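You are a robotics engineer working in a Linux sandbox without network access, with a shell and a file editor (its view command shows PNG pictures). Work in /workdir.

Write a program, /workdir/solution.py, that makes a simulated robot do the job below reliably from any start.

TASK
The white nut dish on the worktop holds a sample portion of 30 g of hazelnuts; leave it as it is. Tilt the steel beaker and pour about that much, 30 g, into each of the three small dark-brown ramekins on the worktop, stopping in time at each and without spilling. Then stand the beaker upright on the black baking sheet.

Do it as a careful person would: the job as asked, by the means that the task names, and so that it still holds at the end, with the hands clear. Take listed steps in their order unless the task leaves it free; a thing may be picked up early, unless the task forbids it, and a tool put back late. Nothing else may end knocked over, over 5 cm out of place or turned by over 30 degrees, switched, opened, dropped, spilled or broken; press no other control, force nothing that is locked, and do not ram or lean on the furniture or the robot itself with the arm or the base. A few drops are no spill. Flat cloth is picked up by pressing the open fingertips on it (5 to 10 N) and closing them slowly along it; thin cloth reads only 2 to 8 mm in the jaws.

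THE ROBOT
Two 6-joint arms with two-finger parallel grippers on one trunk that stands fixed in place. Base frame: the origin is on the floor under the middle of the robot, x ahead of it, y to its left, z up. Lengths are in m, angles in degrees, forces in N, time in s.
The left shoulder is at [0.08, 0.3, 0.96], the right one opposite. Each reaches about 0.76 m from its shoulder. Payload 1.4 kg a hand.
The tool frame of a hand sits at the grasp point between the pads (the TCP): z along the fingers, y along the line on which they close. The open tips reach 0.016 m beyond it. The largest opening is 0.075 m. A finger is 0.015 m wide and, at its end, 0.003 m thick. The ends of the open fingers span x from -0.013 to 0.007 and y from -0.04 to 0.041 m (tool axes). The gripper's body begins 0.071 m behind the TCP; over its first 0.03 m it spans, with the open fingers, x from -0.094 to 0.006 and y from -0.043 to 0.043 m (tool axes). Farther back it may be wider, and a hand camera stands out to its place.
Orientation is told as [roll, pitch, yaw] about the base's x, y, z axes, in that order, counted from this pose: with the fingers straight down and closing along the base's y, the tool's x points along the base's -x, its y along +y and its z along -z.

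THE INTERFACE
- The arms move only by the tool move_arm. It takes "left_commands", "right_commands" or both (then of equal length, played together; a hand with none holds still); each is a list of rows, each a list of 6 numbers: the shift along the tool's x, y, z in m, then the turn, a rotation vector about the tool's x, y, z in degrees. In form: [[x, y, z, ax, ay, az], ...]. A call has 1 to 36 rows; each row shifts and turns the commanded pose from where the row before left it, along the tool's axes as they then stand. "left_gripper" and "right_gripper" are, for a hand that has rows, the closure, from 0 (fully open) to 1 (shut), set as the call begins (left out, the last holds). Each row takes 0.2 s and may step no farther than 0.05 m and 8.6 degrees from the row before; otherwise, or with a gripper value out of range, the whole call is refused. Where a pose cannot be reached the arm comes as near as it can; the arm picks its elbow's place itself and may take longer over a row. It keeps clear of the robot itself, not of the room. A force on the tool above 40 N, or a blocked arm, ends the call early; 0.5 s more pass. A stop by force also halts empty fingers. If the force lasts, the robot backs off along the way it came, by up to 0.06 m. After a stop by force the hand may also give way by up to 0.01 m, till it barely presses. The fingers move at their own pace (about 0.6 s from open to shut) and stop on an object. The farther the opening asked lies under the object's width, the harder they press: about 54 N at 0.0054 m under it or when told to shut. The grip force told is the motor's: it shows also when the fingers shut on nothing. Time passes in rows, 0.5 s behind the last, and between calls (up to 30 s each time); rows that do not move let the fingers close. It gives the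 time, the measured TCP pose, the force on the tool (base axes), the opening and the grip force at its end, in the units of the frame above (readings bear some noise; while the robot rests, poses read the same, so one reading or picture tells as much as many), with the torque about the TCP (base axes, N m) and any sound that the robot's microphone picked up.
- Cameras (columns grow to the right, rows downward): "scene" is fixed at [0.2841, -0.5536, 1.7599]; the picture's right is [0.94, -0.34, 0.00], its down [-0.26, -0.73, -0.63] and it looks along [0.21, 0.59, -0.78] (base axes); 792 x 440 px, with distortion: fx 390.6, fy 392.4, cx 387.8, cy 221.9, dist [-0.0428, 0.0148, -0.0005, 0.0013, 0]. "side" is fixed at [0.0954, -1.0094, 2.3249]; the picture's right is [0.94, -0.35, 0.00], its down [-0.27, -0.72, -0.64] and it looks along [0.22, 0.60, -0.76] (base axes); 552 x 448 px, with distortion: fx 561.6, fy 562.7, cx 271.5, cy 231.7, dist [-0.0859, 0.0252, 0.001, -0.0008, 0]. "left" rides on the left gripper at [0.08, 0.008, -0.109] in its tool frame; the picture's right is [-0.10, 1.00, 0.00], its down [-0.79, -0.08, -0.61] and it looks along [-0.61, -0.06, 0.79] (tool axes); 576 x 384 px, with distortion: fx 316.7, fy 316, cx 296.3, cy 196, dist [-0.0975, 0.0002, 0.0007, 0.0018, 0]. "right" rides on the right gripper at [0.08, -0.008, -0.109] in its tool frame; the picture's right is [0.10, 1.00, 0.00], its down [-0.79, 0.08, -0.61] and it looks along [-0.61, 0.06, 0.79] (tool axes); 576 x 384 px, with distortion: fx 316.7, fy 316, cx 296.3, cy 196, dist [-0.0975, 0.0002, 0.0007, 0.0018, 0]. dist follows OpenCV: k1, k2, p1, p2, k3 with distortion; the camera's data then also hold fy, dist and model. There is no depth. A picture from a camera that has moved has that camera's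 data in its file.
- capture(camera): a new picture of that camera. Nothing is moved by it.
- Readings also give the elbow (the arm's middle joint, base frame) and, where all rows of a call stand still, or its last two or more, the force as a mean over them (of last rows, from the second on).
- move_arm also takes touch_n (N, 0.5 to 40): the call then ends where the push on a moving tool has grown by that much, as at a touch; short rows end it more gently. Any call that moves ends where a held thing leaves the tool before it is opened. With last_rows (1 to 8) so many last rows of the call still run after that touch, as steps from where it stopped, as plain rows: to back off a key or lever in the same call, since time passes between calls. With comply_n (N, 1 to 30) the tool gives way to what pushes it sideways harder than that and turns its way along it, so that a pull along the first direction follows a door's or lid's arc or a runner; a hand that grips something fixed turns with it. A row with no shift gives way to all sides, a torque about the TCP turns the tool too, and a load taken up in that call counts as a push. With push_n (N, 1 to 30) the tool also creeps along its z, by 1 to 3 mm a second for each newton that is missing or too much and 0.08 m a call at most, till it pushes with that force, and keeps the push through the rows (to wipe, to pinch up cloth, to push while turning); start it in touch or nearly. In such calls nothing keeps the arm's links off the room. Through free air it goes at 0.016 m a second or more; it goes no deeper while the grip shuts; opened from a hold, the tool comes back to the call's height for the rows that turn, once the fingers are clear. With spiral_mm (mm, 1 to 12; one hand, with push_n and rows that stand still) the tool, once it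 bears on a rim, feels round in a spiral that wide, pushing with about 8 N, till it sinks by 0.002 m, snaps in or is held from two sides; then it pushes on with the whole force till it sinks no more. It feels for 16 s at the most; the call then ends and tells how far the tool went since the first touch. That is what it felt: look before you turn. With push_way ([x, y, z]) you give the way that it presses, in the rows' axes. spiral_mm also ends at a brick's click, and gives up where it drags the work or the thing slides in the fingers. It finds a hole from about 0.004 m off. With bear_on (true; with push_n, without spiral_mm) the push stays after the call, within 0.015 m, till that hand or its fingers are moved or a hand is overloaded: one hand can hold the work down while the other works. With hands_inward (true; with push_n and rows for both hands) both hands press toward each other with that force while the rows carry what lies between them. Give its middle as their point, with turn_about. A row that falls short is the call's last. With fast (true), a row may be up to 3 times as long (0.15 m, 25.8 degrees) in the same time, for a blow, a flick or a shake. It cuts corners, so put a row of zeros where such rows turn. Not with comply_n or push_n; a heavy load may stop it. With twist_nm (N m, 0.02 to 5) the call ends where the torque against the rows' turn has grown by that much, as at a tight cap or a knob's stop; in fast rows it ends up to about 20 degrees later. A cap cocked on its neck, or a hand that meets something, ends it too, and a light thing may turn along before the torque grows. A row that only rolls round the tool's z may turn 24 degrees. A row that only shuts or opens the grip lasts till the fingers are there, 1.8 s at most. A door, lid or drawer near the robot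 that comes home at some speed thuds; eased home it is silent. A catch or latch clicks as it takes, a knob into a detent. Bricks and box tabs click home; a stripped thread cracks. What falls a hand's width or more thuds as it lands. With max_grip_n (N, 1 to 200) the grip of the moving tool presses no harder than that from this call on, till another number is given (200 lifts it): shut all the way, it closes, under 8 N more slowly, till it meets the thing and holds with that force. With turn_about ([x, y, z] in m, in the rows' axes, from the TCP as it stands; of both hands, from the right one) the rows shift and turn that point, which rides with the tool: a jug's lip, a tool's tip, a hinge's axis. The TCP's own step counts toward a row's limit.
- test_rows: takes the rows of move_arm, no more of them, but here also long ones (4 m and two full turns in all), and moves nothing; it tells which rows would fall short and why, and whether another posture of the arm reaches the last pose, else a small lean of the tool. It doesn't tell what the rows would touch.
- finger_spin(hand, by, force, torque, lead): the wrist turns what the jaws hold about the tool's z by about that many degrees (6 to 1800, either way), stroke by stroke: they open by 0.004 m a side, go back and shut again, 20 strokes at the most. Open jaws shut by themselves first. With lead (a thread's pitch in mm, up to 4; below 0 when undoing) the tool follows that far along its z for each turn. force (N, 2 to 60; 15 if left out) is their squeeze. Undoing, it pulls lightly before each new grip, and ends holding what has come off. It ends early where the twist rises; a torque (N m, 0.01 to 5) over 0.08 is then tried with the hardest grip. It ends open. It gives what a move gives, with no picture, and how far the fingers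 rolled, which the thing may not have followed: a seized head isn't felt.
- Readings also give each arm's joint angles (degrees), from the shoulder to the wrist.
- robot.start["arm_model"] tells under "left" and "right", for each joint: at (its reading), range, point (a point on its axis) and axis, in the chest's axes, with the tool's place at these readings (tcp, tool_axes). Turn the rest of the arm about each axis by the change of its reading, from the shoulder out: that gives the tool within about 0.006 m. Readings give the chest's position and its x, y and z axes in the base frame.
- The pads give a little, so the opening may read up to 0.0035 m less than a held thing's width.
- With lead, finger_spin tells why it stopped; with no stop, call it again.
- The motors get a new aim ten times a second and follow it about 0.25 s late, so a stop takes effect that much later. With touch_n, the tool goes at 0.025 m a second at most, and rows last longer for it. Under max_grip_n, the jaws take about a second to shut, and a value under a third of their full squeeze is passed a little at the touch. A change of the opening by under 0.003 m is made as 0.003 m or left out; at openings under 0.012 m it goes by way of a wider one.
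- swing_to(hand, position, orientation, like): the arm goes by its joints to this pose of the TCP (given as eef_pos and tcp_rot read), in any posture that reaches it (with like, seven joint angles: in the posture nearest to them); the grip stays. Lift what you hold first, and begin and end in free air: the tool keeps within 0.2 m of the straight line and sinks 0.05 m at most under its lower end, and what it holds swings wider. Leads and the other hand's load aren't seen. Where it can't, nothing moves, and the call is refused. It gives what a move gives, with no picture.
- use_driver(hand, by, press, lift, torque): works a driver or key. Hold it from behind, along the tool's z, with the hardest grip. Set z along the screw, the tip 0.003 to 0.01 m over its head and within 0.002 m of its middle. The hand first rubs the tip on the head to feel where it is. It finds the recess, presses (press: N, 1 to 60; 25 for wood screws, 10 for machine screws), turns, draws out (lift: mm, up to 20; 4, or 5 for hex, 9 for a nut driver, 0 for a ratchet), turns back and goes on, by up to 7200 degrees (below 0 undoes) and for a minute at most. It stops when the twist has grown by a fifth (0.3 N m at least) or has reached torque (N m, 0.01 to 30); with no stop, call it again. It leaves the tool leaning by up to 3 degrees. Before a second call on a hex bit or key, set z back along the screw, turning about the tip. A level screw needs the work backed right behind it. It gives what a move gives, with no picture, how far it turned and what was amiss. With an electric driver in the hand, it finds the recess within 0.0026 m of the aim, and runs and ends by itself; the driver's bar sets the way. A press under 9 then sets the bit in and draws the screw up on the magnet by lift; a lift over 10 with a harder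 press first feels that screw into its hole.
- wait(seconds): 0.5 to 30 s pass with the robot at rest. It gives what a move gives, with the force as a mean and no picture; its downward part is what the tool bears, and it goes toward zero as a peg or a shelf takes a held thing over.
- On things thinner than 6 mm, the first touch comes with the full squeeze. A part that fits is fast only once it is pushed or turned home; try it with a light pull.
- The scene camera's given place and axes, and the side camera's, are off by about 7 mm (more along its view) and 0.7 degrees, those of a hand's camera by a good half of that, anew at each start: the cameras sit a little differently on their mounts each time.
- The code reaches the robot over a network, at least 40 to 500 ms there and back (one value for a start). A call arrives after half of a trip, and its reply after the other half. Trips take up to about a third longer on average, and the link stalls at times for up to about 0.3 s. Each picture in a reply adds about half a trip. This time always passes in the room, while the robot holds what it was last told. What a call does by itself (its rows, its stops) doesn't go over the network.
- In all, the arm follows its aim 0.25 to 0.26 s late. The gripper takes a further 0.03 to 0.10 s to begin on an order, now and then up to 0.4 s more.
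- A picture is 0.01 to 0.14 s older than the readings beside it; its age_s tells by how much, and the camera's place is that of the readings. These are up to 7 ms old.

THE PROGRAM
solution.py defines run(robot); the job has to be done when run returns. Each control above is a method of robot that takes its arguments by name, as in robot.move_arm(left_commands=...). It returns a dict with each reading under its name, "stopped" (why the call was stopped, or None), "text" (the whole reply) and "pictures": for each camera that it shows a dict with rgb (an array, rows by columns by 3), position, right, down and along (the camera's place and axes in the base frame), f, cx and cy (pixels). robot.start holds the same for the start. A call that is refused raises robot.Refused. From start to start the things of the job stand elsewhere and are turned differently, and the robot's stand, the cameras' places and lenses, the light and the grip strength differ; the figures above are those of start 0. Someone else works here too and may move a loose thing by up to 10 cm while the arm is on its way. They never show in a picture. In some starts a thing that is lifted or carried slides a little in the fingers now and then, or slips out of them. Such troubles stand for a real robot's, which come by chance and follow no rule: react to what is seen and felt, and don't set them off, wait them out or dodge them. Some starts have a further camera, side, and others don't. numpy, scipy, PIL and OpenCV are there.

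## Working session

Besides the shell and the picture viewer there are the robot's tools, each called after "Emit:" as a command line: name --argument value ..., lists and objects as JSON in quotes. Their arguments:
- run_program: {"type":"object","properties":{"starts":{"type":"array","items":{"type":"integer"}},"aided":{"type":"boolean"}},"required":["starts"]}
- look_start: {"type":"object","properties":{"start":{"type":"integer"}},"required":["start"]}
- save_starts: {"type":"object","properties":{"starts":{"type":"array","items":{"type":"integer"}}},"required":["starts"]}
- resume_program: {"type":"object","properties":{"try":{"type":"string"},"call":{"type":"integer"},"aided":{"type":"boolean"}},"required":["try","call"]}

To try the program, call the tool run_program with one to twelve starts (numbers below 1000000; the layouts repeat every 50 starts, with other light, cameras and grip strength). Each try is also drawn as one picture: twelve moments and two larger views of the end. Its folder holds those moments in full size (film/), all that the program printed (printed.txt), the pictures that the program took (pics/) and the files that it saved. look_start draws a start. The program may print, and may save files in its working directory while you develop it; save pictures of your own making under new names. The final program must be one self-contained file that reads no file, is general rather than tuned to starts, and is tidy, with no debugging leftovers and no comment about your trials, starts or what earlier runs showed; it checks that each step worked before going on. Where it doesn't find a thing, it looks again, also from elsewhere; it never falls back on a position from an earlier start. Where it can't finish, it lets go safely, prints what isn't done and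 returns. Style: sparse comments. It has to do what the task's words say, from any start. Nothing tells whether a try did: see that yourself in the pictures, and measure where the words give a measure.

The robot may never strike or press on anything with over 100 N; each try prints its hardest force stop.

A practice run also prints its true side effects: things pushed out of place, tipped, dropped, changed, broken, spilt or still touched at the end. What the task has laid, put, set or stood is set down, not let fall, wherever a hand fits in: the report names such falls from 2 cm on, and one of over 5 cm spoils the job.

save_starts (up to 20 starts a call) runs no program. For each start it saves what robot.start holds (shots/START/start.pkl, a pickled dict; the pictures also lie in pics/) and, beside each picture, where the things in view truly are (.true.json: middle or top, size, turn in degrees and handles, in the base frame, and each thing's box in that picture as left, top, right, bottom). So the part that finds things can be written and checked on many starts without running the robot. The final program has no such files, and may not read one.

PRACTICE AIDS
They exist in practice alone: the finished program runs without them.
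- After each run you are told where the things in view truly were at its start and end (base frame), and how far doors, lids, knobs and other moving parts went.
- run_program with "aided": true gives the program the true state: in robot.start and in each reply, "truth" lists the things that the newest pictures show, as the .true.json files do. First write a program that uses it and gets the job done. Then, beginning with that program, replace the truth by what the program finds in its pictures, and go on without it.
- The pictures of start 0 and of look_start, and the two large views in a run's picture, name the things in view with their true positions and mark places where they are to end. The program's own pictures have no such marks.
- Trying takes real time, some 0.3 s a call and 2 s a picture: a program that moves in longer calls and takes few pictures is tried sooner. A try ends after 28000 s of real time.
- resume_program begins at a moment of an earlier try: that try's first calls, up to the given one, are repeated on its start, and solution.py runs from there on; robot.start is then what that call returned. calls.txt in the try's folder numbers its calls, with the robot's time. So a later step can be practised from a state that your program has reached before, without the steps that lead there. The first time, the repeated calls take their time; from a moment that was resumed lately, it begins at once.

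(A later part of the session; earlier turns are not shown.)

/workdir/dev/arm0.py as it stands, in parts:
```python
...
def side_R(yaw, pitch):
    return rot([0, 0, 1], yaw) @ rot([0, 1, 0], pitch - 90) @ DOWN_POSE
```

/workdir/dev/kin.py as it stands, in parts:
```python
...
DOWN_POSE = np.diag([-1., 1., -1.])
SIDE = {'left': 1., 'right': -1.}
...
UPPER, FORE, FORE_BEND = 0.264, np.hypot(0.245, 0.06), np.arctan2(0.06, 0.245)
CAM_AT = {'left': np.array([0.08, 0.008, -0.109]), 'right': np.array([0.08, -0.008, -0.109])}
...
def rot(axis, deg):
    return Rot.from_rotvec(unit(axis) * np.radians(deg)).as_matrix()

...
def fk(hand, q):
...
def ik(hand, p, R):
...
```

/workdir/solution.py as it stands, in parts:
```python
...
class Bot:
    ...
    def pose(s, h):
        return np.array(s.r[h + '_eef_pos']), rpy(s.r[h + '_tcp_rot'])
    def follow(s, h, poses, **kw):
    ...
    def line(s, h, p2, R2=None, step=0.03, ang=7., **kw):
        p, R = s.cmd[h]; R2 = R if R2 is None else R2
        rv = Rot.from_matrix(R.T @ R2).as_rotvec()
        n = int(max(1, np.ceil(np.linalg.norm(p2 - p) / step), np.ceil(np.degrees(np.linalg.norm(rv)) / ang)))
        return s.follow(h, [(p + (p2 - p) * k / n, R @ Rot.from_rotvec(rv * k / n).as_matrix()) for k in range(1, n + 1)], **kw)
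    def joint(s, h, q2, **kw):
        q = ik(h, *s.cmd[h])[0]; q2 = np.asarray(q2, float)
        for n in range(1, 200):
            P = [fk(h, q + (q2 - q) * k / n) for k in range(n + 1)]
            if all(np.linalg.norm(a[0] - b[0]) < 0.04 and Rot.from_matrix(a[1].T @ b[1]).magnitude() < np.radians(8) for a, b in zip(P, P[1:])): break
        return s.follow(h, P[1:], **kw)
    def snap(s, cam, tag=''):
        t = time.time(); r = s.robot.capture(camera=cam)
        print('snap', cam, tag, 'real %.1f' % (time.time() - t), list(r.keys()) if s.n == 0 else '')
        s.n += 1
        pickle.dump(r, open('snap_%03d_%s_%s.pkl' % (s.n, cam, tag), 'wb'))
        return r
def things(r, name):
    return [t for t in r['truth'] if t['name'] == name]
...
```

View /workdir/m.png

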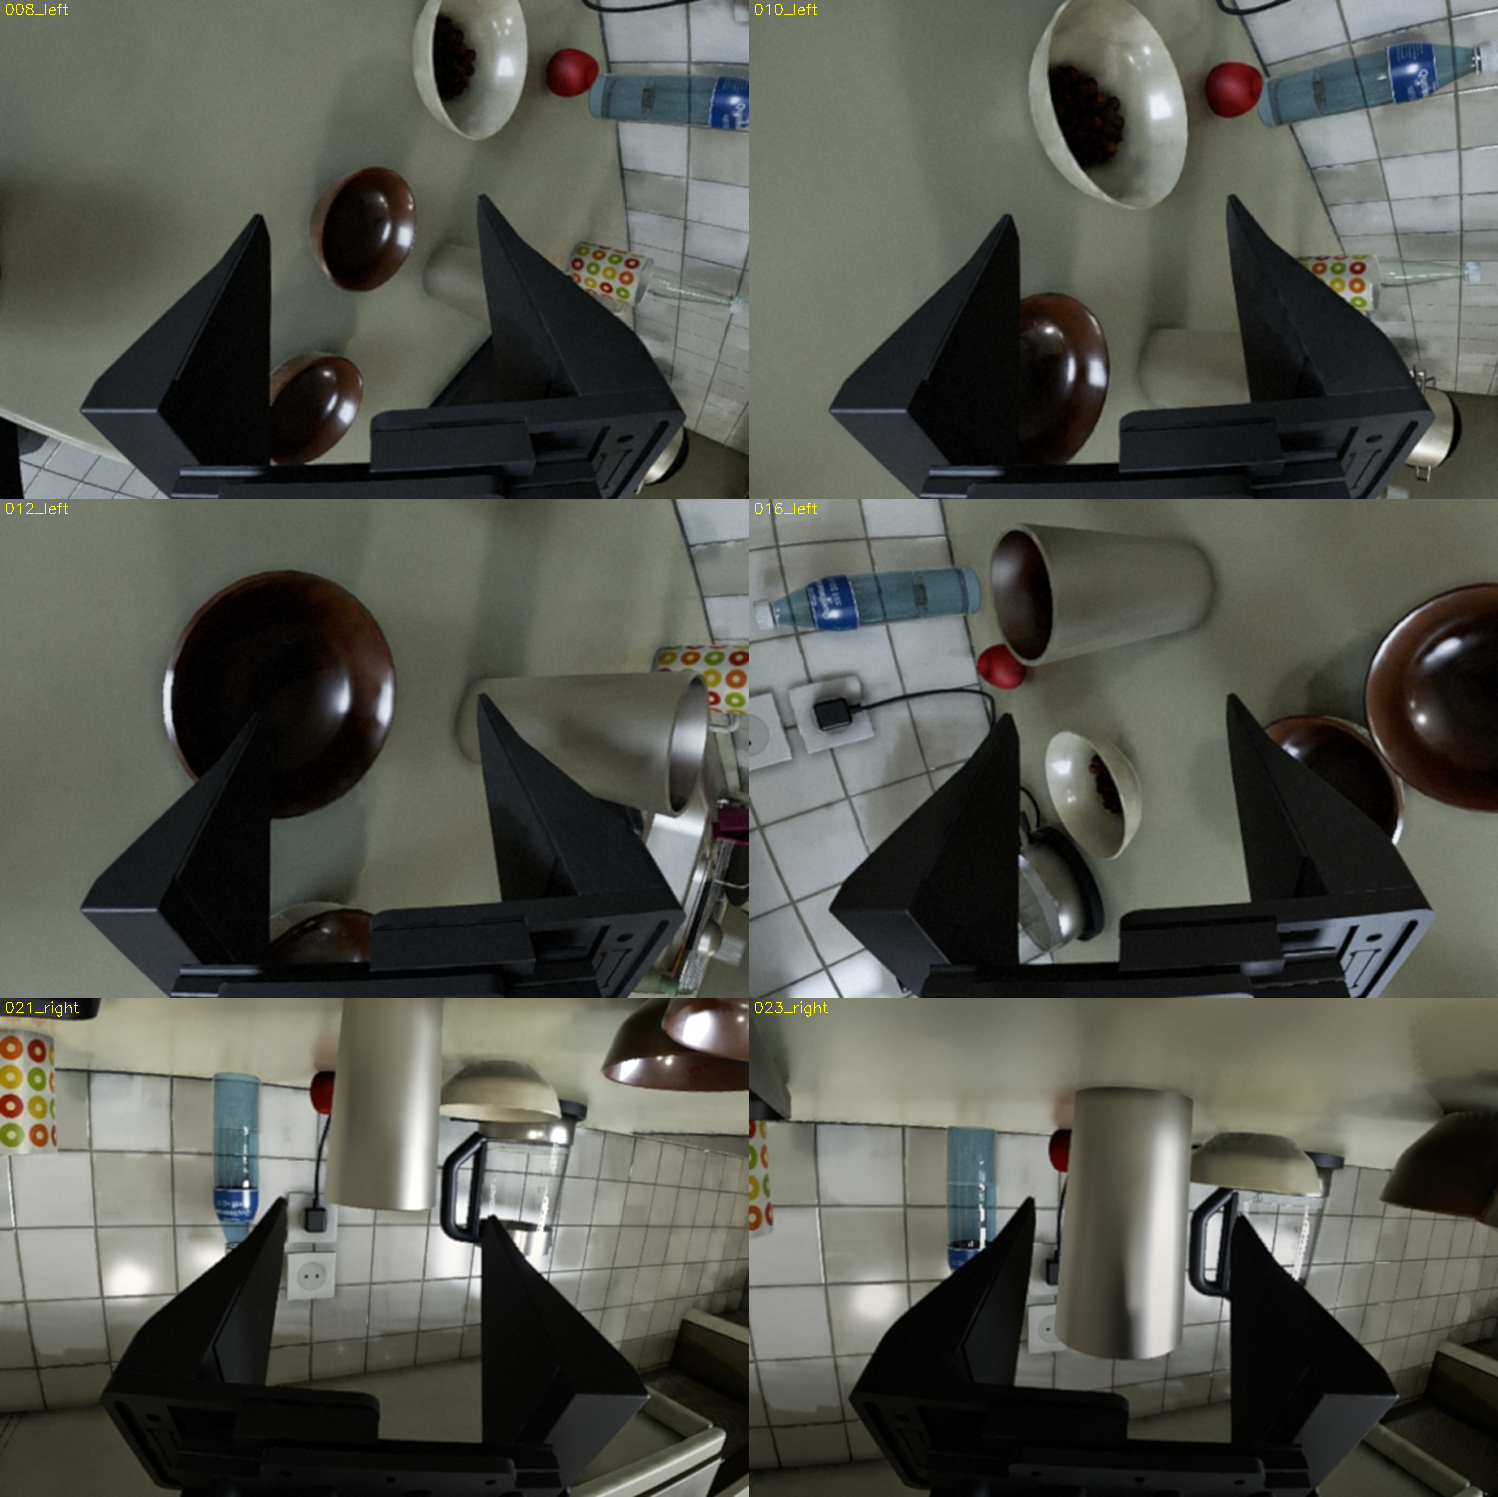

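```bash
cd /workdir; python3 - <<'E'
import cv2,numpy as np
P='runs/003_start0/pics/'
a=cv2.imread(P+'010_left.png')[30:150,210:330]; b=cv2.imread(P+'012_left.png')[40:260,110:330]
c=cv2.imread('shots/4/pics/000_scene.png')[220:280,155:215]
g=lambda x:(np.clip(x/90,0,1)**0.6*255).astype('u1')
cv2.imwrite('m.png',np.hstack([cv2.resize(g(x),(600,600),interpolation=cv2.INTER_CUBIC) for x in (a,b,c)]))
print(a[60:66,55:62].reshape(-1,3)[:, ::-1].tolist()); print(b[90:93,70:77].reshape(-1,3)[:, ::-1].tolist())
E
```

```text
[[19, 10, 7], [27, 13, 10], [33, 17, 13], [25, 12, 8], [17, 8, 4], [6, 0, 0], [3, 1, 0], [16, 7, 2], [28, 11, 7], [35, 15, 10], [33, 15, 11], [29, 14, 10], [12, 1, 0], [3, 0, 0], [14, 4, 1], [26, 11, 4], [31, 13, 6], [32, 15, 8], [32, 16, 11], [19, 6, 2], [5, 0, 0], [13, 4, 2], [23, 8, 4], [28, 12, 4], [32, 15, 8], [35, 19, 12], [28, 14, 7], [13, 6, 0], [11, 5, 3], [22, 7, 6], [27, 9, 4], [32, 15, 7], [37, 19, 11], [34, 19, 11], [18, 7, 1], [8, 2, 0], [20, 10, 6], [28, 13, 8], [30, 13, 7], [31, 14, 7], [28, 14, 8], [16, 5, 1]]
[[9, 7, 6], [9, 7, 4], [9, 7, 5], [8, 6, 3], [10, 9, 5], [10, 9, 6], [12, 8, 6], [6, 5, 2], [8, 6, 4], [9, 7, 5], [9, 6, 3], [10, 9, 5], [10, 7, 6], [11, 6, 6], [7, 5, 2], [10, 7, 5], [11, 8, 5], [10, 6, 3], [7, 4, 1], [8, 4, 2], [11, 7, 6]]
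```

View /workdir/m.png

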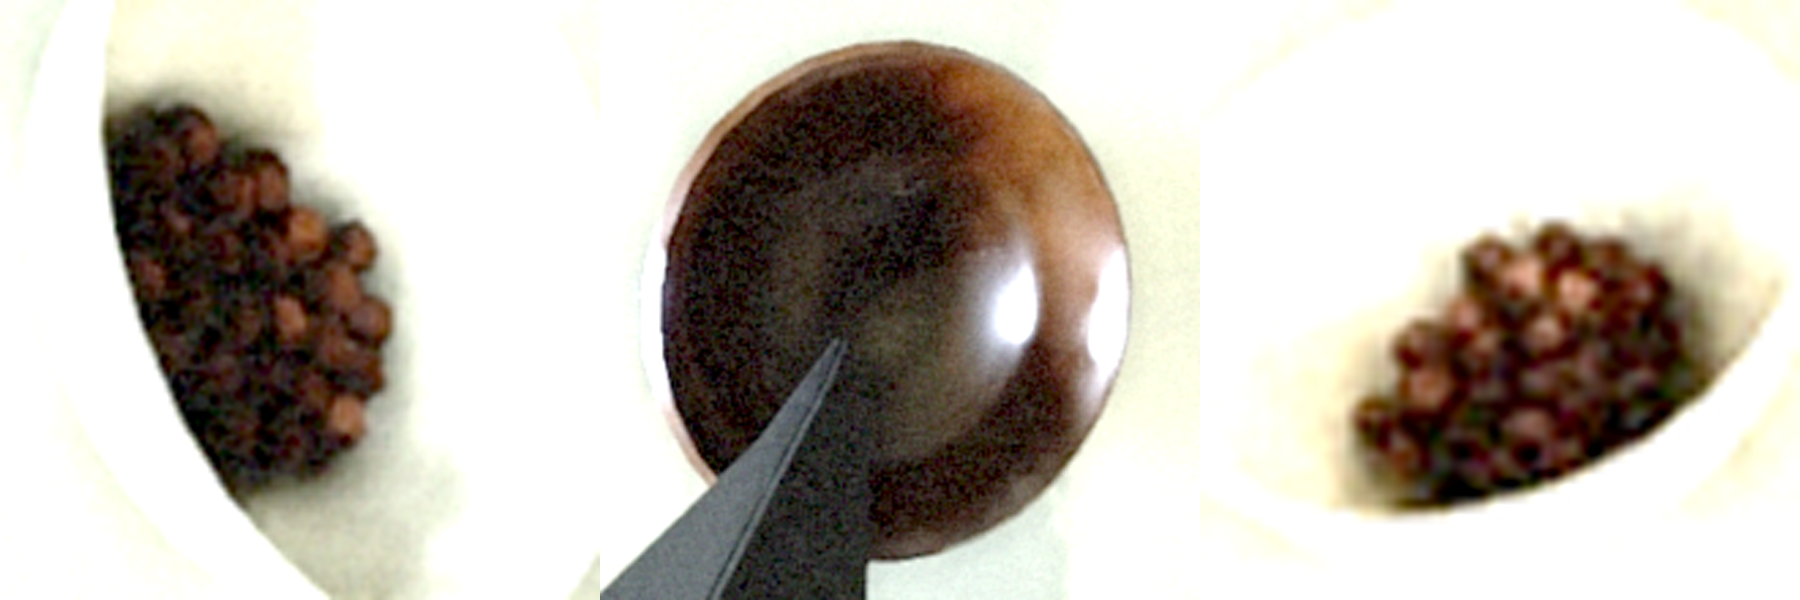

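```bash
cd /workdir; cat > dev/cam.py <<'E'
import numpy as np,cv2,json,pickle
def camR(c): return np.array([c['right'],c['down'],c['along']],float)
def proj(c,P):
    X=(np.asarray(P,float)-c['position'])@camR(c).T
    x,y=X[...,0]/X[...,2],X[...,1]/X[...,2]
    k1,k2,p1,p2,k3=c['dist'];r2=x*x+y*y;g=1+r2*(k1+r2*(k2+r2*k3))
    u=x*g+2*p1*x*y+p2*(r2+2*x*x);v=y*g+p1*(r2+2*y*y)+2*p2*x*y
    out=np.stack([c['f']*u+c['cx'],c['fy']*v+c['cy']],-1)
    out[(X[...,2]<0.01)|(r2>2.5)]=np.nan
    return out
def circ(c,r,z,n=60):
    a=np.linspace(0,2*np.pi,n);return np.stack([c[0]+r*np.cos(a),c[1]+r*np.sin(a),0*a+z],1)
def draw(im,uv,col=(0,255,0),s=1):
    for p in uv:
        if np.isfinite(p).all(): cv2.circle(im,(int((p[0]+.5)*s),int((p[1]+.5)*s)),1,col,-1)
E
python3 - <<'E'
import sys,glob;sys.path.insert(0,'dev')
from cam import *
ims=[]
for f in sorted(glob.glob('runs/003_start0/snap*'))[:7]:
    if '_e' in f: continue
    r=pickle.load(open(f,'rb'));c=list(r['pictures'].values())[0];im=c['rgb'][:,:,::-1].copy()
    print(f,c['position'],c['rgb'].mean(),np.median(c['rgb']))
    for t in r['truth']:
        if t['name'] in('ramekin','nut dish','steel beaker'):
            draw(im,proj(c,circ(t['centre'],np.mean(t['size'][:2])/2,t['foot_top_z'][1])))
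            if t['name']=='steel beaker': draw(im,proj(c,circ(t['centre'],0.028,0.92)))
    ims.append(im)
cv2.imwrite('m.png',np.vstack([np.hstack(ims[i:i+2]) for i in (0,2,4)]))
E
```

```text
runs/003_start0/snap_001_left_a.pkl [0.5557 0.2922 1.1635] 80.16680380738812 92.0
runs/003_start0/snap_002_left_b.pkl [0.6322 0.253  1.1127] 87.78472372926312 101.0
runs/003_start0/snap_003_left_c.pkl [0.5981 0.1856 1.0935] 71.30669789255401 85.0
runs/003_start0/snap_004_left_d.pkl [ 0.4976 -0.0033  1.1625] 79.26529797212577 87.0
runs/003_start0/snap_006_right_f.pkl [ 0.4642 -0.1414  1.0177] 95.7883632330247 102.0
runs/003_start0/snap_007_right_g.pkl [ 0.5085 -0.1228  0.9547] 83.33083465952932 93.0
```

View /workdir/m.png

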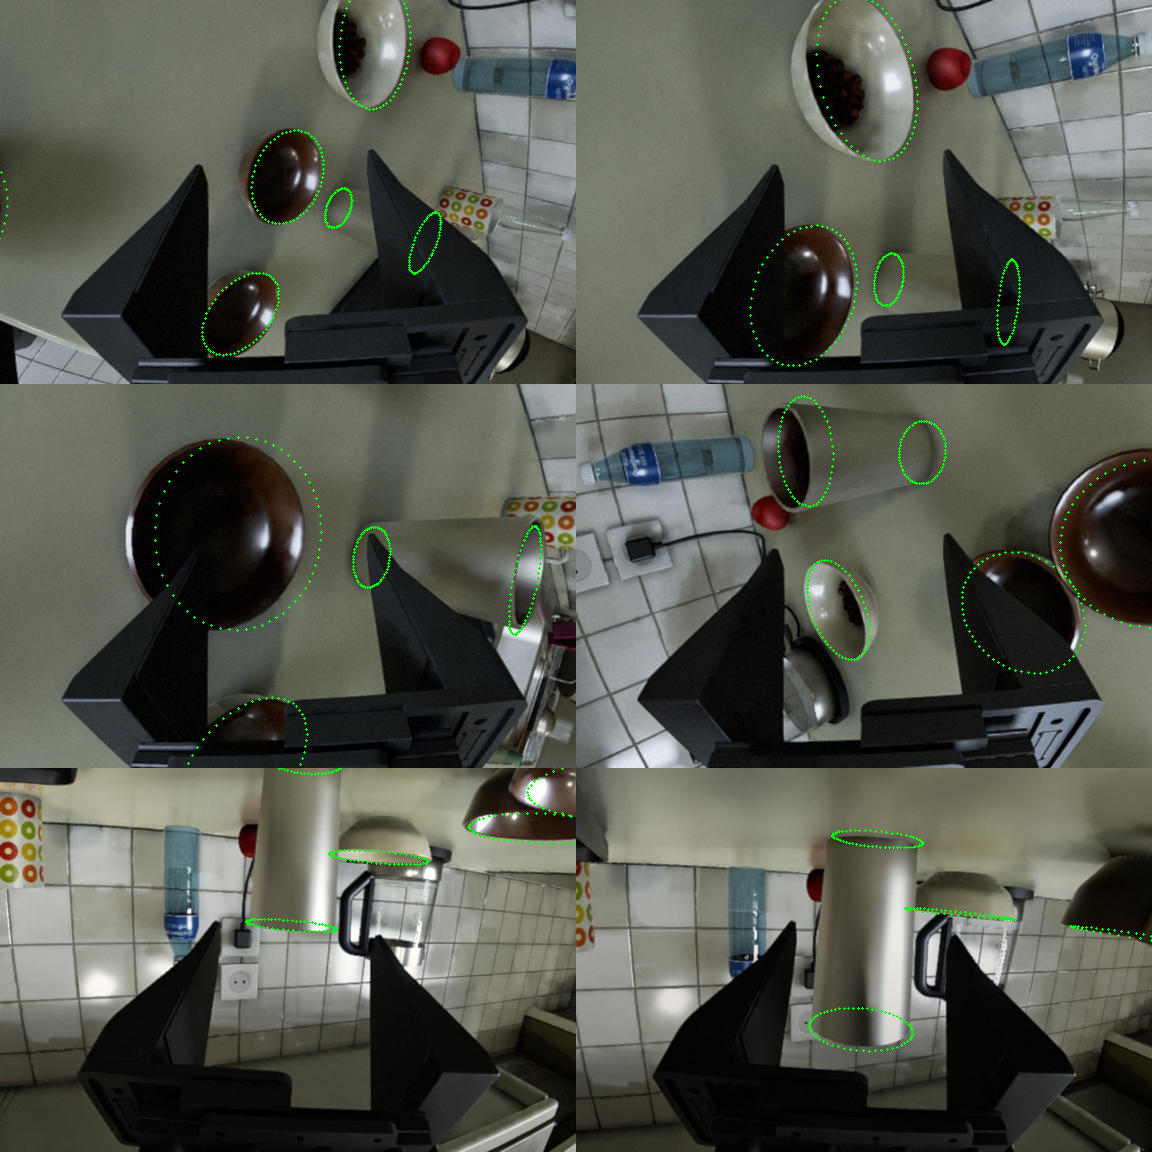

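```bash
cd /workdir; cat >> dev/arm0.py <<'E'
def pour_pose(grip, lip, phi, theta, sigma):
    A = rot([0, 0, 1], phi) @ rot([0, 1, 0], theta)
    B = A @ rot([0, 0, 1], sigma); mouth = np.asarray(lip) - A @ [0.036, 0, 0]
    return mouth + B @ grip[0], B @ grip[1]
E
cat dev/kin.py dev/arm0.py > dev/lib0.py; python3 - <<'E'
import sys;sys.path.insert(0,'dev')
from lib0 import *
from cam import *
for p in (15,20,25): 
    bk=np.array([0.697,-0.036,0.99]);yaw=np.degrees(np.arctan2(bk[1]+.3,bk[0]-.06));print(p,ik('right',bk,side_R(yaw,p)))
grip=(np.array([0,0,0.07-0.125]),side_R(0,20))
for c in [(0.523,0.042),(0.646,0.105),(0.478,0.288)]:
  yaw=np.degrees(np.arctan2(c[1]+.3,c[0]-.06))
  for dphi in (70,90):
    phi=yaw+dphi;u=rot([0,0,1],phi)@[1,0,0]
    for th in (40,70,100):
        p,R=pour_pose(grip,np.array([*c,0.98])-0.018*u,phi,th,-90+15);print(c,dphi,th,p,*ik('right',p,R))
# observer search
rng=np.random.default_rng(0)
for c in [(0.523,0.042),(0.646,0.105)]:
    c=np.array([*c,0.93]);best=[]
    for i in range(40000):
        q=rng.uniform([-50,-10,15,0,-86,-116],[30,70,140,86,86,116]);p,R=fk('left',q)
        e=p+R@CAM_AT['left'];d=c-e;L=np.linalg.norm(d)
        if L>0.22 or -d[2]/L<0.8 or p[2]<1.02: continue
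        t=R.T@d;C=np.array([[-0.10, 1, 0], [-0.79, -0.08, -0.61], [-0.61, -0.06, 0.79]]);x=C@t
        if x[2]<=0: continue
        u,v=x[:2]/x[2]
        if abs(u)<0.62 and -0.35<v<-0.1: best.append((L,q.round(),p,e,np.degrees(np.arcsin(-d[2]/L)),u,v))
    for b in sorted(best,key=lambda b:b[0])[:12]: print(b)
    print()
E
```

```text
15 (array([22.5112, 49.0812, 63.3953, -7.4764,  0.    , -0.    ]), np.float64(0.0476481172619046))
20 (array([22.5112, 51.5542, 54.6183,  3.8275, -0.    , -0.    ]), np.float64(0.032450583694681345))
25 (array([22.5112, 56.1675, 42.0316, 16.8009, -0.    , -0.    ]), np.float64(0.015622854459458102))
(0.523, 0.042) 70 40 [ 0.5459 -0.0356  0.961 ] [ 36.9327  26.0519 102.1574 -11.6961 -20.4265  33.2469] 0.146040645828162
(0.523, 0.042) 70 70 [ 0.5462 -0.0366  0.995 ] [ 42.1527  29.1863  96.7752 -10.1561 -37.4651  58.905 ] 0.12956349140474277
(0.523, 0.042) 70 100 [ 0.5417 -0.0212  1.025 ] [ 46.5054  34.706   95.3326 -23.2176 -51.5055  91.4326] 0.12529056902270747
(0.523, 0.042) 90 40 [ 0.5711 -0.0231  0.961 ] [ 30.4995  27.9823  99.7238 -12.9278   3.4841  44.7304] 0.13848739954916156
(0.523, 0.042) 90 70 [ 0.5717 -0.024   0.995 ] [ 36.1653  27.2538 101.2155 -17.6539 -13.5132  70.2183] 0.14309707703487007
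(0.523, 0.042) 90 100 [ 0.5622 -0.011   1.025 ] [ 41.2887  29.9961 104.7174 -33.0487 -27.0162  99.3874] 0.15416621031061634
(0.646, 0.105) 70 40 [0.6665 0.0267 0.961 ] [ 35.0146  60.6234  42.3983  13.4724 -20.323   33.3019] 0.01602863966172552
(0.646, 0.105) 70 70 [0.6667 0.0257 0.995 ] [ 39.0202  73.6699  16.2268  25.4779 -36.2655  59.623 ] 0.00011947079369156732
(0.646, 0.105) 70 100 [0.6627 0.0412 1.025 ] [ 42.4324  78.4601  13.7608  13.8232 -49.3275  92.4406] -0.005603475181402917
(0.646, 0.105) 90 40 [0.692  0.0384 0.961 ] [30.1032 64.8553 34.6878 15.206   2.2072 44.1407] 0.008580187376605042
(0.646, 0.105) 90 70 [0.6926 0.0375 0.995 ] [ 34.4309  62.7301  39.1445   8.9467 -13.5768  70.1935] 0.012607296211599617
(0.646, 0.105) 90 100 [0.6835 0.0508 1.025 ] [ 38.3417  62.2125  47.0801  -7.7423 -25.895   99.6446] 0.02165788870006724
(0.478, 0.288) 70 40 [0.5239 0.2214 0.961 ] [ 54.951   65.4856  32.9938  18.0137 -20.3179  33.3046] 0.007250457168777369
(0.478, 0.288) 70 70 [0.5246 0.2205 0.995 ] [ 58.8955  75.1355  13.7608  26.4573 -36.2051  59.6586] -0.008627754046869773
(0.478, 0.288) 70 100 [0.5154 0.2337 1.025 ] [ 62.2591  78.6595  13.7608  13.5868 -49.2165  92.4895] -0.014419484227903068
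(0.478, 0.288) 90 40 [0.544  0.2411 0.961 ] [50.1158 75.337  13.7608 25.6502  2.1432 44.1112] -0.00018985062640441974
(0.478, 0.288) 90 70 [0.5448 0.2405 0.995 ] [ 54.3765  68.5843  27.6893  14.548  -13.5799  70.1922] 0.00380685855784213
(0.478, 0.288) 90 100 [0.5317 0.2498 1.025 ] [ 58.2266  66.2161  39.2975  -3.9689 -25.8389  99.6574] 0.012759110620688241
(np.float64(0.2116115975877753), array([-19.,  29.,  73.,  39.,  -9., 108.]), array([0.5658, 0.0567, 1.0338]), array([0.4863, 0.0202, 1.1373]), np.float64(78.3556279026797), np.float64(0.5203676973583138), np.float64(-0.2030416693393664))
(np.float64(0.21752013128199835), array([ -7.,  52.,  40.,  66., -51.,  56.]), array([0.5473, 0.0878, 1.0227]), array([0.4628, 0.1436, 1.1127]), np.float64(57.117947083453565), np.float64(0.29982633029541306), np.float64(-0.31621266735191916))

(np.float64(0.20224490600467934), array([ -4.,  50.,  47.,  38., -35.,  74.]), array([0.6471, 0.1331, 1.0219]), array([0.5323, 0.1411, 1.0933]), np.float64(53.8569599261474), np.float64(0.3592280216571816), np.float64(-0.29326725080198407))
```

```bash
cd /workdir; cat > dev/geo.py <<'E'
def turn(k, deg):
    a = np.radians(deg); c, s = np.cos(a), np.sin(a)
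    M = np.zeros(np.shape(a) + (3, 3)); i, j = (k + 1) % 3, (k + 2) % 3
    M[..., k, k] = 1; M[..., i, i] = M[..., j, j] = c; M[..., j, i] = s; M[..., i, j] = -s
    return M

def chain(hand, q):
    q = np.asarray(q, float)
    A = turn(2, q[..., 0])
    sh = np.array([0.06, 0.3 * SIDE[hand], 0.96]) + A @ [0.02, 0, 0]
    A = A @ turn(1, q[..., 1]); el = sh + A @ [0, 0, UPPER]
    A = A @ turn(1, q[..., 2] - 90); j4 = el + A @ [0.245, 0, 0.06]; e2 = el + A @ [0.03, 0, 0.06]
    A = A @ turn(1, q[..., 3] - 90); w = j4 + A @ [0, 0, -0.074]; blk = w + A @ [0.05, 0, 0]
    R = A @ turn(0, q[..., 4]) @ turn(2, q[..., 5]) @ DOWN_POSE
    links = np.stack([(sh + el) / 2, el, e2] + [e2 + (j4 - e2) * t for t in (.25, .5, .75, 1)] + [(j4 + blk) / 2, blk], -2)
    return w + R @ [0.044, 0, 0.1663], R, links
LINK_R = np.array([.05, .05, .05, .04, .04, .038, .04, .036, .04])

def hand_balls(hand, opening):
    g = opening / 2; B = []
    for s in (-1, 1):
        B += [(-.003, s * (g + .002), .008, .009), (-.004, s * (g + .003), -.01, .011), (0, s * (g + .004), -.032, .013), (-.022, s * (g + .004), -.035, .012),
              (.006, s * (g + .004), -.058, .015), (-.02, s * (g + .004), -.058, .014), (-.042, s * (g + .004), -.06, .013)]
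        B += [(x, s * .031, -.085, .016) for x in (-.08, -.055, -.03, -.005)]
    B += [(x, 0, -.087, .016) for x in (-.08, -.055, -.03, -.005)]
    B += [(-.044, 0, z, .034) for z in (-.115, -.14, -.166)]
    B += [(*CAM_AT[hand] + [.004, 0, -.008], .018), (.05, 0, -.125, .01), (.02, 0, -.13, .01)]
    return np.array(B)

def body(hand, q, opening):
    p, R, links = chain(hand, q); B = hand_balls(hand, opening)
    return np.concatenate([p[..., None, :] + B[:, :3] @ np.swapaxes(R, -1, -2), links], -2), np.r_[B[:, 3], LINK_R]

def gap(a, b):
    d = np.linalg.norm(a[0][..., :, None, :] - b[0], axis=-1) - a[1][:, None] - b[1]
    return d.min((-1, -2))

def seg_gap(p, q, b):
    d = (q - p)[..., None, :]; t = np.clip(((b[0] - p[..., None, :]) * d).sum(-1) / (d * d).sum(-1), 0, 1)
    return (np.linalg.norm(p[..., None, :] + t[..., None] * d - b[0], axis=-1) - b[1]).min(-1)

def cam_axes(hand):
    s = SIDE[hand]
    return np.array([[-0.10 * s, 1, 0], [-0.79, -0.08 * s, -0.61], [-0.61, -0.06 * s, 0.79]])

def beaker_balls(p, R, grip):
    B = R @ grip[1].T; m = p - B @ grip[0]
    return np.array([m - B[:, 2] * d for d in (.012, .04, .07, .1)]), np.array([.038, .035, .033, .034])

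def view_search(hand, c, other, away, opening=0.0, n=600000, seed=0, low=0.985):
    rng = np.random.default_rng(seed)
    yaw = np.degrees(np.arctan2(c[1] - .3 * SIDE[hand], c[0] - .06))
    q = rng.uniform([yaw - 30, -20, 20, -10, -84, -114], [yaw + 30, 70, 140, 84, 84, 114], (n, 6))
    p, R, _ = chain(hand, q); e = p + R @ CAM_AT[hand]; d = c - e; L = np.linalg.norm(d, axis=1)
    x = np.einsum('ni,nij->nj', d, R) @ cam_axes(hand).T; u, v = x[:, 0] / x[:, 2], x[:, 1] / x[:, 2]
    rad = .046 / x[:, 2]
    ok = (x[:, 2] > .05) & (L < .33) & (-d[:, 2] / L > .7) & (abs(u) + rad < .88) & (v - rad > -.56) & (v + rad < .35) & ((v + rad < -.12) | (abs(u) - rad > .1 + (v + rad + .12) * .9))
    q, e, d, L, u, v = [a[ok] for a in (q, e, d, L, u, v)]
    b = body(hand, q, opening)
    g = gap(b, other); lo = (b[0][..., 2] - b[1]).min(-1)
    ring = c + .03 * np.array([[np.cos(a), np.sin(a), 0.3] for a in np.arange(8) * np.pi / 4])
    seen = np.mean([np.clip(seg_gap(e, np.broadcast_to(t, e.shape), other) / .004 + .5, 0, 1) for t in ring], 0)
    el = np.degrees(np.arcsin(-d[:, 2] / L))
    score = -L * 8 + seen * 2 + np.minimum(el, 70) / 50 - 100 * np.maximum(0, .03 - g) - 100 * np.maximum(0, low - lo)
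    for i in np.argsort(-score)[:4]: print('view', q[i].round(), 'L %.3f el %.0f seen %.2f gap %.3f low %.3f uv %.2f %.2f' % (L[i], el[i], seen[i], g[i], lo[i], u[i], v[i]), e[i])
    return q[np.argmax(score)]
E
cat dev/kin.py dev/arm0.py dev/geo.py > dev/lib0.py; python3 - <<'E'
import sys;sys.path.insert(0,'dev')
from lib0 import *
grip=(np.array([0,0,0.07-0.125]),side_R(0,20))
for c in [(0.523,0.042),(0.646,0.105),(0.478,0.288)]:
    yaw=np.degrees(np.arctan2(c[1]+.3,c[0]-.06))
    phi=yaw+90;u=rot([0,0,1],phi)@[1,0,0]
    O=[]
    for th in (70,95):
        p,R=pour_pose(grip,np.array([*c,0.98])-0.018*u,phi,th,-90+15);O+=[body('right',ik('right',p,R)[0],.065),beaker_balls(p,R,grip)]
        b=O[-2];i=np.argsort(b[0][:,2]-b[1])[:4];print(th,i,(b[0][:,2]-b[1])[i],b[0][i,:2]-c)
    O=(np.vstack([o[0] for o in O]),np.hstack([o[1] for o in O]))
    t=time.time();view_search('left',np.array([*c,0.935]),O,u);print(time.time()-t)
E
```

```text
70 [11 12 13 15] [0.9527 0.9562 0.9599 0.9655] [[ 0.0409 -0.0565]
 [ 0.0245 -0.0617]
 [ 0.0061 -0.073 ]
 [-0.0149 -0.0876]]
95 [11 12 14 17] [0.9762 0.9769 0.9772 0.9781] [[ 0.0426 -0.0589]
 [ 0.0252 -0.0626]
 [-0.0038 -0.052 ]
 [-0.0331 -0.0394]]
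view [ -7.  31.  79.  24. -43.  92.] L 0.223 el 65 seen 0.92 gap 0.030 low 1.011 uv 0.56 -0.30 [0.4677 0.12   1.1365]
view [ -4.  22. 104.  -7. -51. 103.] L 0.238 el 51 seen 1.00 gap 0.046 low 0.989 uv 0.50 -0.25 [0.4274 0.1556 1.121 ]
view [ -4.  30.  71.  46. -45.  84.] L 0.262 el 61 seen 1.00 gap 0.058 low 1.024 uv 0.33 -0.35 [0.4538 0.1487 1.1642]
view [ -5.  42.  58.  47. -64.  61.] L 0.248 el 52 seen 1.00 gap 0.033 low 1.008 uv 0.48 -0.21 [0.4457 0.1715 1.1313]
1.7822744846343994
70 [11 12 13 15] [0.9527 0.9562 0.9599 0.9655] [[ 0.0391 -0.0578]
 [ 0.0226 -0.0625]
 [ 0.0038 -0.0731]
 [-0.0177 -0.0871]]
95 [32 11 12 14] [0.9719 0.9762 0.9769 0.9772] [[-0.478  -0.3213]
 [ 0.0408 -0.0602]
 [ 0.0232 -0.0634]
 [-0.0054 -0.0519]]
view [  5.  46.  54.  39. -48.  87.] L 0.256 el 52 seen 1.00 gap 0.065 low 1.002 uv 0.30 -0.35 [0.5319 0.2128 1.1379]
view [  3.  34.  80.   1. -45.  97.] L 0.253 el 50 seen 1.00 gap 0.056 low 1.019 uv 0.55 -0.32 [0.5087 0.1942 1.1276]
view [  3.  34.  70.  58. -43. 102.] L 0.274 el 54 seen 1.00 gap 0.055 low 1.009 uv -0.24 -0.31 [0.5129 0.1952 1.1574]
view [  4.  48.  61.  -1. -67. 100.] L 0.265 el 48 seen 1.00 gap 0.054 low 0.999 uv 0.65 -0.12 [0.521  0.2304 1.1326]
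1.4075002670288086
70 [11 12 32 13] [0.9527 0.9562 0.9582 0.9599] [[ 0.0565 -0.041 ]
 [ 0.0425 -0.051 ]
 [-0.3348 -0.4719]
 [ 0.0285 -0.0675]]
95 [32 11 12 14] [0.9631 0.9762 0.9769 0.9772] [[-0.3427 -0.469 ]
 [ 0.0588 -0.0427]
 [ 0.0434 -0.0516]
 [ 0.0126 -0.0506]]
view [ 8. 28. 62. 74.  8. -2.] L 0.213 el 48 seen 1.00 gap 0.046 low 0.993 uv -0.61 -0.24 [0.359  0.3645 1.0936]
view [  1.  21.  68.  65.  14. -31.] L 0.240 el 54 seen 1.00 gap 0.040 low 1.034 uv -0.57 -0.20 [0.3737 0.3848 1.1279]
view [ 28.   9. 105.  22. -63.  86.] L 0.265 el 62 seen 0.98 gap 0.045 low 1.034 uv 0.59 -0.07 [0.3669 0.3439 1.1689]
view [  5.  12.  79.  50. -12. -67.] L 0.246 el 52 seen 1.00 gap 0.038 low 1.039 uv -0.63 -0.29 [0.4365 0.4338 1.1284]
1.9149730205535889
```

```bash
cd /workdir; cat > dev/e2.py <<'E'
def settle(b, h, p, R, n=2):
    for i in range(n):
        m = b.pose(h); e = p - m[0]
        if np.linalg.norm(e) < 0.0012: break
        b.line(h, b.cmd[h][0] + 0.8 * e, b.cmd[h][1])

def run(robot):
    b = Bot(robot)
    T = robot.start
    bk = np.array(things(T, 'steel beaker')[0]['centre'])
    c = np.array(things(T, 'ramekin')[0]['centre'])[:2]
    for h in SIDE:
        b.line(h, b.cmd[h][0] + [0, 0, 0.13]); b.joint(h, [0, 0, 85, 70, 0, 0])
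    yaw = np.degrees(np.arctan2(bk[1] + 0.3, bk[0] - 0.06))
    R = side_R(yaw, 20); g = np.array([bk[0], bk[1], 0.92 + 0.07])
    b.joint('right', ik('right', g - 0.07 * R[:, 2] + [0, 0, 0.06], R)[0])
    b.line('right', g - 0.06 * R[:, 2], step=0.015); settle(b, 'right', g - 0.06 * R[:, 2], R); b.snap('right', 'pre')
    b.joint('left', [-15, 10, 100, 20, -50, 100]); b.snap('left', 'pre')
    b.line('right', b.cmd['right'][0] + 0.06 * R[:, 2], step=0.008); b.snap('right', 'at')
    b.follow('right', [b.cmd['right']] * 6, right_gripper=1.0); print(b.r['text']); b.snap('right', 'shut'); b.snap('left', 'shut')
    m = b.pose('right'); grip = (m[0] - [bk[0], bk[1], 1.045], m[1]); grip = (rot([0, 0, 1], -yaw) @ grip[0], rot([0, 0, 1], -yaw) @ grip[1]); print(grip)
    b.line('right', b.cmd['right'][0] + [0, 0, 0.075], step=0.012); print(b.r['text']); r = b.snap('right', 'up'); print(things(r, 'steel beaker'))
    b.joint('left', [0, 0, 100, 20, -50, 100])
    yaw = np.degrees(np.arctan2(c[1] + .3, c[0] - .06)); phi = yaw + 90; u = rot([0, 0, 1], phi) @ [1, 0, 0]
    def at(th, z=0.982):
        return pour_pose(grip, np.array([*c, z + max(0, 70 - th) * 0.0019]) - 0.018 * u, phi, th, -75)
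    b.line('right', *at(0), step=0.02)
    b.follow('right', [at(t) for t in range(5, 51, 5)])
    b.joint('left', [-7, 31, 79, 24, -43, 92])
    r = b.snap('left', '50'); print(things(r, 'steel beaker')); b.snap('right', '50')
    th = 50
    while th < 88:
        d = 5 if th < 60 else 2
        b.follow('right', [at(th + d * k / 3) for k in (1, 2, 3)]); th += d
        print([l for l in b.r['text'].split('\n') if ':' not in l or 'sound' in l or 'right_joint' in l or 'right_mom' in l])
        r = b.snap('left', str(th)); print(th, [(t['centre'], t['tilt']) for t in things(r, 'steel beaker')], sorted(set(t['name'] for t in r['truth'])))
    b.snap('left', 'again'); b.snap('right', 'end'); b.snap('scene', 'end')
    b.follow('right', [at(t) for t in range(85, 0, -5)]); b.snap('left', 'after')
E
cat dev/lib0.py dev/e2.py > solution.py
```

```text
(no output)
```

Emit:
run_program --starts '[0]' --aided true

```text
start 0: the program ran to its end; ended at 83 s after 61 calls; force stops 0; side effects: steel beaker is still touched; picture: runs/004_start0/film.png
truly, at the start (base frame, m): steel beaker middle [0.697, -0.036, 0.983], turned 83.0 degrees; ramekin middle [0.523, 0.042, 0.941], turned 62.0 degrees; ramekin middle [0.478, 0.288, 0.941], turned -143.0 degrees; ramekin middle [0.646, 0.105, 0.941], turned 174.0 degrees; small baking sheet middle [0.643, -0.268, 0.929], turned 164.0 degrees; bowl cupboard drawer middle [0.649, 0.3, 0.792], slid to 0.0 (shut 0.0, open 0.41); food box cupboard drawer middle [0.65, -0.215, 0.793], slid to 0.0 (shut 0.0, open 0.41)
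truly, at the end (base frame, m): steel beaker middle [0.545, -0.007, 1.007], turned 115.0 degrees; ramekin middle [0.509, 0.064, 0.941], turned 41.0 degrees; ramekin middle [0.478, 0.288, 0.941], turned -143.0 degrees; ramekin middle [0.646, 0.105, 0.941], turned 174.0 degrees; small baking sheet middle [0.643, -0.268, 0.929], turned 164.0 degrees; nut dish middle [0.81, 0.13, 0.943], turned 0.0 degrees; food box cupboard drawer middle [0.65, -0.215, 0.793], slid to 0.0 (shut 0.0, open 0.41); bowl cupboard drawer middle [0.649, 0.3, 0.792], slid to 0.0 (shut 0.0, open 0.41); tomato middle [0.973, 0.003, 0.944], turned 0.0 degrees
truly, parts that move: bowl cupboard drawer slides from 0 (shut) to 410 (open) mm: 0 at the start, 0 to 0 on the way, 0 at the end; food box cupboard drawer slides from 0 (shut) to 410 (open) mm: 0 at the start, 0 to 0 on the way, 0 at the end; switch turns from 0 (shut) to 14 (open) degrees: 0 at the start, 0 to 0 on the way, 0 at the end
, 'food box cupboard drawer', 'nut dish', 'ramekin', 'small baking sheet', 'steel beaker', 'tomato']
move right 3 real 5.4 clock 66.1 stop None err mm [ -5.5928  -3.4733 -20.2691] deg [-0.9512  4.2963  0.3123] F [-1.2, -1.4, -1.5] open 0.0616 []
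['right_moment: [0.09, 0.23, 0.12]', 'right_joint angles: [37.2, 27.4, 0.0, 103.1, -17.9, 106.4, -78.0]']
snap left 80 real 2.6 
80 [([0.564, -0.029, 0.985], 77)] ['bowl cupboard drawer', 'food box cupboard drawer', 'nut dish', 'ramekin', 'small baking sheet', 'steel beaker', 'tomato']
move right 3 real 7.5 clock 68.3 stop None err mm [ -4.9274  -3.4388 -19.0484] deg [-1.1504  3.8721  0.3972] F [0.1, 0.2, -0.8] open 0.0616 []
['right_moment: [0.06, 0.22, 0.02]', 'right_joint angles: [37.6, 27.5, 0.0, 103.3, -19.1, 107.4, -80.2]']
snap left 82 real 3.7 
82 [([0.564, -0.028, 0.989], 79)] ['bowl cupboard drawer', 'food box cupboard drawer', 'nut dish', 'ramekin', 'small baking sheet', 'steel beaker', 'tomato']
move right 3 real 5.2 clock 70.5 stop None err mm [ -4.5171  -3.7649 -18.593 ] deg [-0.8585  3.9106  0.3532] F [0.1, -1.7, -0.6] open 0.0616 []
['right_moment: [0.1, 0.28, 0.05]', 'right_joint angles: [37.9, 27.5, 0.0, 103.6, -19.9, 108.3, -81.8]']
snap left 84 real 2.5 
84 [([0.563, -0.028, 0.991], 81)] ['bowl cupboard drawer', 'food box cupboard drawer', 'nut dish', 'ramekin', 'small baking sheet', 'steel beaker', 'tomato']
move right 3 real 4.6 clock 72.7 stop None err mm [ -3.5628  -2.5507 -16.5006] deg [-1.046   3.4746  0.4186] F [-0.5, -0.9, 2.6] open 0.0616 []
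['right_moment: [0.08, 0.29, 0.14]', 'right_joint angles: [38.3, 27.7, 0.0, 103.6, -21.2, 109.3, -84.1]']
snap left 86 real 2.4 
86 [([0.564, -0.025, 0.996], 83)] ['bowl cupboard drawer', 'food box cupboard drawer', 'nut dish', 'ramekin', 'small baking sheet', 'steel beaker', 'tomato']
move right 3 real 5.5 clock 74.9 stop None err mm [ -3.7652  -2.3952 -14.5684] deg [-0.7191  3.0969  0.3503] F [-1.1, -1.5, 0.7] open 0.0616 []
['right_moment: [0.14, 0.33, 0.16]', 'right_joint angles: [38.7, 27.8, 0.0, 104.0, -22.6, 110.3, -85.9]']
snap left 88 real 3.6 
88 [([0.563, -0.024, 1.0], 85)] ['bowl cupboard drawer', 'food box cupboard drawer', 'nut dish', 'ramekin', 'small baking sheet', 'steel beaker', 'tomato']
snap left again real 3.0 
snap right end real 2.7 
snap scene end real 3.4 
move right 17 real 20.1 clock 81.9 stop None err mm [-10.2121  -5.8405 -38.3165] deg [-3.2113  5.5915 -0.3904] F [1.3, 0.7, -4.7] open 0.0616 []
snap left after real 2.8
```

```bash
cd /workdir; grep -vE "^(left|right|chest)_?|^snap" runs/004_start0/printed.txt | cut -c1-190 | grep -v "^\['right_mom" | sed 's/\[.bowl.*//' | head -70; ls runs/004_start0/pics/*.png | xargs -n1 basename | tr '\n' ' '
```

```text
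move left 5 real 4.4 clock 1.8 stop None err mm [-1.1  0.1 -3.5] deg [ 0.0024  0.3    -0.1   ] F [1.4, -0.1, 0.1] open 0.0749 []
move left 4 real 3.8 clock 3.7 stop None err mm [-0.416   0.1    -5.1439] deg [ 0.0938  1.4998 -0.1589] F [2.4, -0.1, -0.6] open 0.0749 []
move right 5 real 4.0 clock 5.6 stop None err mm [-0.3  0.1 -3.9] deg [-0.   0.6  0. ] F [-1.9, -0.4, -3.2] open 0.0749 []
move right 4 real 4.8 clock 7.4 stop None err mm [-2.516  -1.2    -4.6439] deg [ 0.1833  1.2998 -0.0175] F [-2.7, 0.9, -4.6] open 0.0749 []
move right 10 real 6.7 clock 10.3 stop None err mm [-1.3335 -1.3158  1.6586] deg [ 0.1476  0.2758 -0.1538] F [-9.4, -3.5, -3.0] open 0.0749 []
move right 5 real 3.9 clock 12.2 stop None err mm [-0.5145  0.0865  8.0788] deg [ 0.4815 -0.56   -0.152 ] F [0.6, -0.4, 1.9] open 0.0749 []
move right 1 real 4.0 clock 13.4 stop None err mm [-0.926   0.1557  8.1418] deg [ 0.4444 -0.4671 -0.1522] F [0.7, 0.3, 1.9] open 0.0749 []
move right 1 real 2.4 clock 14.6 stop None err mm [-0.6376  0.0248  9.0849] deg [ 0.4815 -0.56   -0.152 ] F [-1.1, 0.3, 1.9] open 0.0749 []
move left 14 real 9.3 clock 19.0 stop None err mm [-0.6554  2.951   4.412 ] deg [ 0.2295 -0.9253  0.2837] F [-0.1, -0.1, 2.4] open 0.0749 []
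move right 8 real 5.3 clock 22.2 stop None err mm [-1.5231 -0.6616  4.6061] deg [ 0.481  -0.5604 -0.252 ] F [-8.6, -2.9, -1.8] open 0.0749 []
move right 6 real 7.7 clock 25.3 stop None err mm [-0.8231 -0.5616  5.4061] deg [ 0.2599 -0.5419 -0.1171] F [-7.2, -2.6, -0.8] open 0.0616 []
clock: 25.3
(array([-0.0003, -0.0006, -0.0574]), array([[-0.3322,  0.002 ,  0.9432],
       [ 0.0012,  1.    , -0.0017],
       [-0.9432,  0.0006, -0.3322]]))
move right 7 real 7.2 clock 28.9 stop None err mm [ -8.0231  -4.2616 -26.2939] deg [-1.8363  4.5431 -0.0187] F [-10.0, -4.7, -6.2] open 0.0616 []
clock: 28.9
[{'name': 'steel beaker', 'centre': [0.688, -0.036, 1.026], 'size': [0.072, 0.072, 0.125], 'yaw': 86.0, 'tilt': 6, 'foot_top_z': [0.959, 1.092]}]
move left 4 real 5.5 clock 31.4 stop None err mm [-0.0305 -2.0538 -5.5107] deg [ 0.2422  0.6586 -0.1811] F [0.3, -1.6, -1.3] open 0.0749 []
move right 8 real 9.5 clock 33.9 stop None err mm [ -5.0227  -6.5522 -36.8   ] deg [-2.9102  5.7155 -1.1838] F [9.3, 4.7, -2.0] open 0.0616 []
move right 10 real 12.0 clock 36.9 stop None err mm [ -7.3601  -2.527  -22.7132] deg [-1.48    4.465   0.0914] F [2.4, 1.6, 1.4] open 0.0616 []
move left 5 real 7.8 clock 38.8 stop None err mm [-3.0612 -0.0922  4.376 ] deg [-0.612   0.1926  0.0631] F [-10.2, 0.7, -1.3] open 0.0749 []
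[{'name': 'steel beaker', 'centre': [0.565, -0.03, 0.984], 'size': [0.072, 0.072, 0.125], 'yaw': 116.0, 'tilt': 47, 'foot_top_z': [0.914, 1.054]}]
move right 3 real 4.0 clock 41.6 stop None err mm [ -7.6623  -4.0178 -21.9347] deg [-1.3091  4.328  -0.0897] F [-0.9, -1.1, -0.6] open 0.0616 []
55 [([0.564, -0.031, 0.982], 52)] 
move right 3 real 4.1 clock 43.9 stop None err mm [ -9.1568  -3.5252 -21.4779] deg [-1.5901  4.517   0.198 ] F [-0.2, 0.0, -0.4] open 0.0616 []
60 [([0.563, -0.032, 0.979], 57)] 
move right 3 real 5.2 clock 46.1 stop None err mm [ -9.4683  -3.145  -21.4512] deg [-1.2652  4.2351  0.1993] F [0.4, -0.6, -0.4] open 0.0616 []
62 [([0.563, -0.032, 0.977], 59)] 
move right 3 real 5.1 clock 48.4 stop None err mm [ -8.5307  -3.7313 -21.8178] deg [-1.5526  4.3444  0.2308] F [-5.0, -4.5, -0.9] open 0.0616 []
64 [([0.563, -0.032, 0.976], 61)] 
move right 3 real 4.3 clock 50.5 stop None err mm [ -7.4441  -3.6839 -21.3749] deg [-1.2974  4.3832  0.2339] F [0.0, -0.1, -0.9] open 0.0616 []
66 [([0.564, -0.032, 0.975], 63)] 
move right 3 real 5.0 clock 52.8 stop None err mm [ -7.7088  -3.4025 -21.1197] deg [-1.3985  4.2033  0.4199] F [-1.7, -0.6, -1.1] open 0.0616 []
68 [([0.564, -0.031, 0.973], 65)] 
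move right 3 real 6.2 clock 55.0 stop None err mm [ -7.0249  -3.2868 -20.6491] deg [-1.345   4.2471  0.4957] F [0.9, -0.2, 0.6] open 0.0616 []
70 [([0.564, -0.031, 0.973], 67)] 
move right 3 real 6.4 clock 57.2 stop None err mm [ -7.093   -3.9362 -20.2605] deg [-1.3832  3.9421  0.3226] F [3.1, 1.7, -0.2] open 0.0616 []
72 [([0.564, -0.032, 0.975], 69)] 
move right 3 real 5.3 clock 59.4 stop None err mm [ -6.9133  -4.4502 -22.1509] deg [-1.1362  4.4221  0.335 ] F [-1.1, -0.5, -0.7] open 0.0616 []
74 [([0.564, -0.032, 0.976], 71)] 
move right 3 real 5.4 clock 61.6 stop None err mm [ -6.6863  -3.6283 -21.5177] deg [-1.2221  4.2777  0.352 ] F [-0.5, -1.2, 0.7] open 0.0616 []
76 [([0.564, -0.03, 0.979], 73)] 
move right 3 real 5.6 clock 63.8 stop None err mm [ -5.8126  -3.9695 -20.158 ] deg [-1.2379  3.9327  0.2766] F [3.5, 2.4, -0.2] open 0.0616 []
78 [([0.564, -0.03, 0.982], 75)] 
move right 3 real 5.4 clock 66.1 stop None err mm [ -5.5928  -3.4733 -20.2691] deg [-0.9512  4.2963  0.3123] F [-1.2, -1.4, -1.5] open 0.0616 []
80 [([0.564, -0.029, 0.985], 77)] 
move right 3 real 7.5 clock 68.3 stop None err mm [ -4.9274  -3.4388 -19.0484] deg [-1.1504  3.8721  0.3972] F [0.1, 0.2, -0.8] open 0.0616 []
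82 [([0.564, -0.028, 0.989], 79)] 
move right 3 real 5.2 clock 70.5 stop None err mm [ -4.5171  -3.7649 -18.593 ] deg [-0.8585  3.9106  0.3532] F [0.1, -1.7, -0.6] open 0.0616 []
84 [([0.563, -0.028, 0.991], 81)] 
move right 3 real 4.6 clock 72.7 stop None err mm [ -3.5628  -2.5507 -16.5006] deg [-1.046   3.4746  0.4186] F [-0.5, -0.9, 2.6] open 0.0616 []
86 [([0.564, -0.025, 0.996], 83)] 
move right 3 real 5.5 clock 74.9 stop None err mm [ -3.7652  -2.3952 -14.5684] deg [-0.7191  3.0969  0.3503] F [-1.1, -1.5, 0.7] open 0.0616 []
88 [([0.563, -0.024, 1.0], 85)] 
move right 17 real 20.1 clock 81.9 stop None err mm [-10.2121  -5.8405 -38.3165] deg [-3.2113  5.5915 -0.3904] F [1.3, 0.7, -4.7] open 0.0616 []
000_left.png 000_right.png 000_scene.png 000_side.png 011_right.png 014_left.png 016_right.png 019_right.png 020_left.png 022_right.png 029_left.png 030_right.png 032_left.png 035_left.png 037_left.png 040_left.png 042_left.png 044_left.png 047_left.png 049_left.png 051_left.png 054_left.png 056_left.png 058_left.png 061_left.png 063_left.png 065_left.png 068_left.png 069_left.png 070_right.png 071_scene.png 073_left.png 
```

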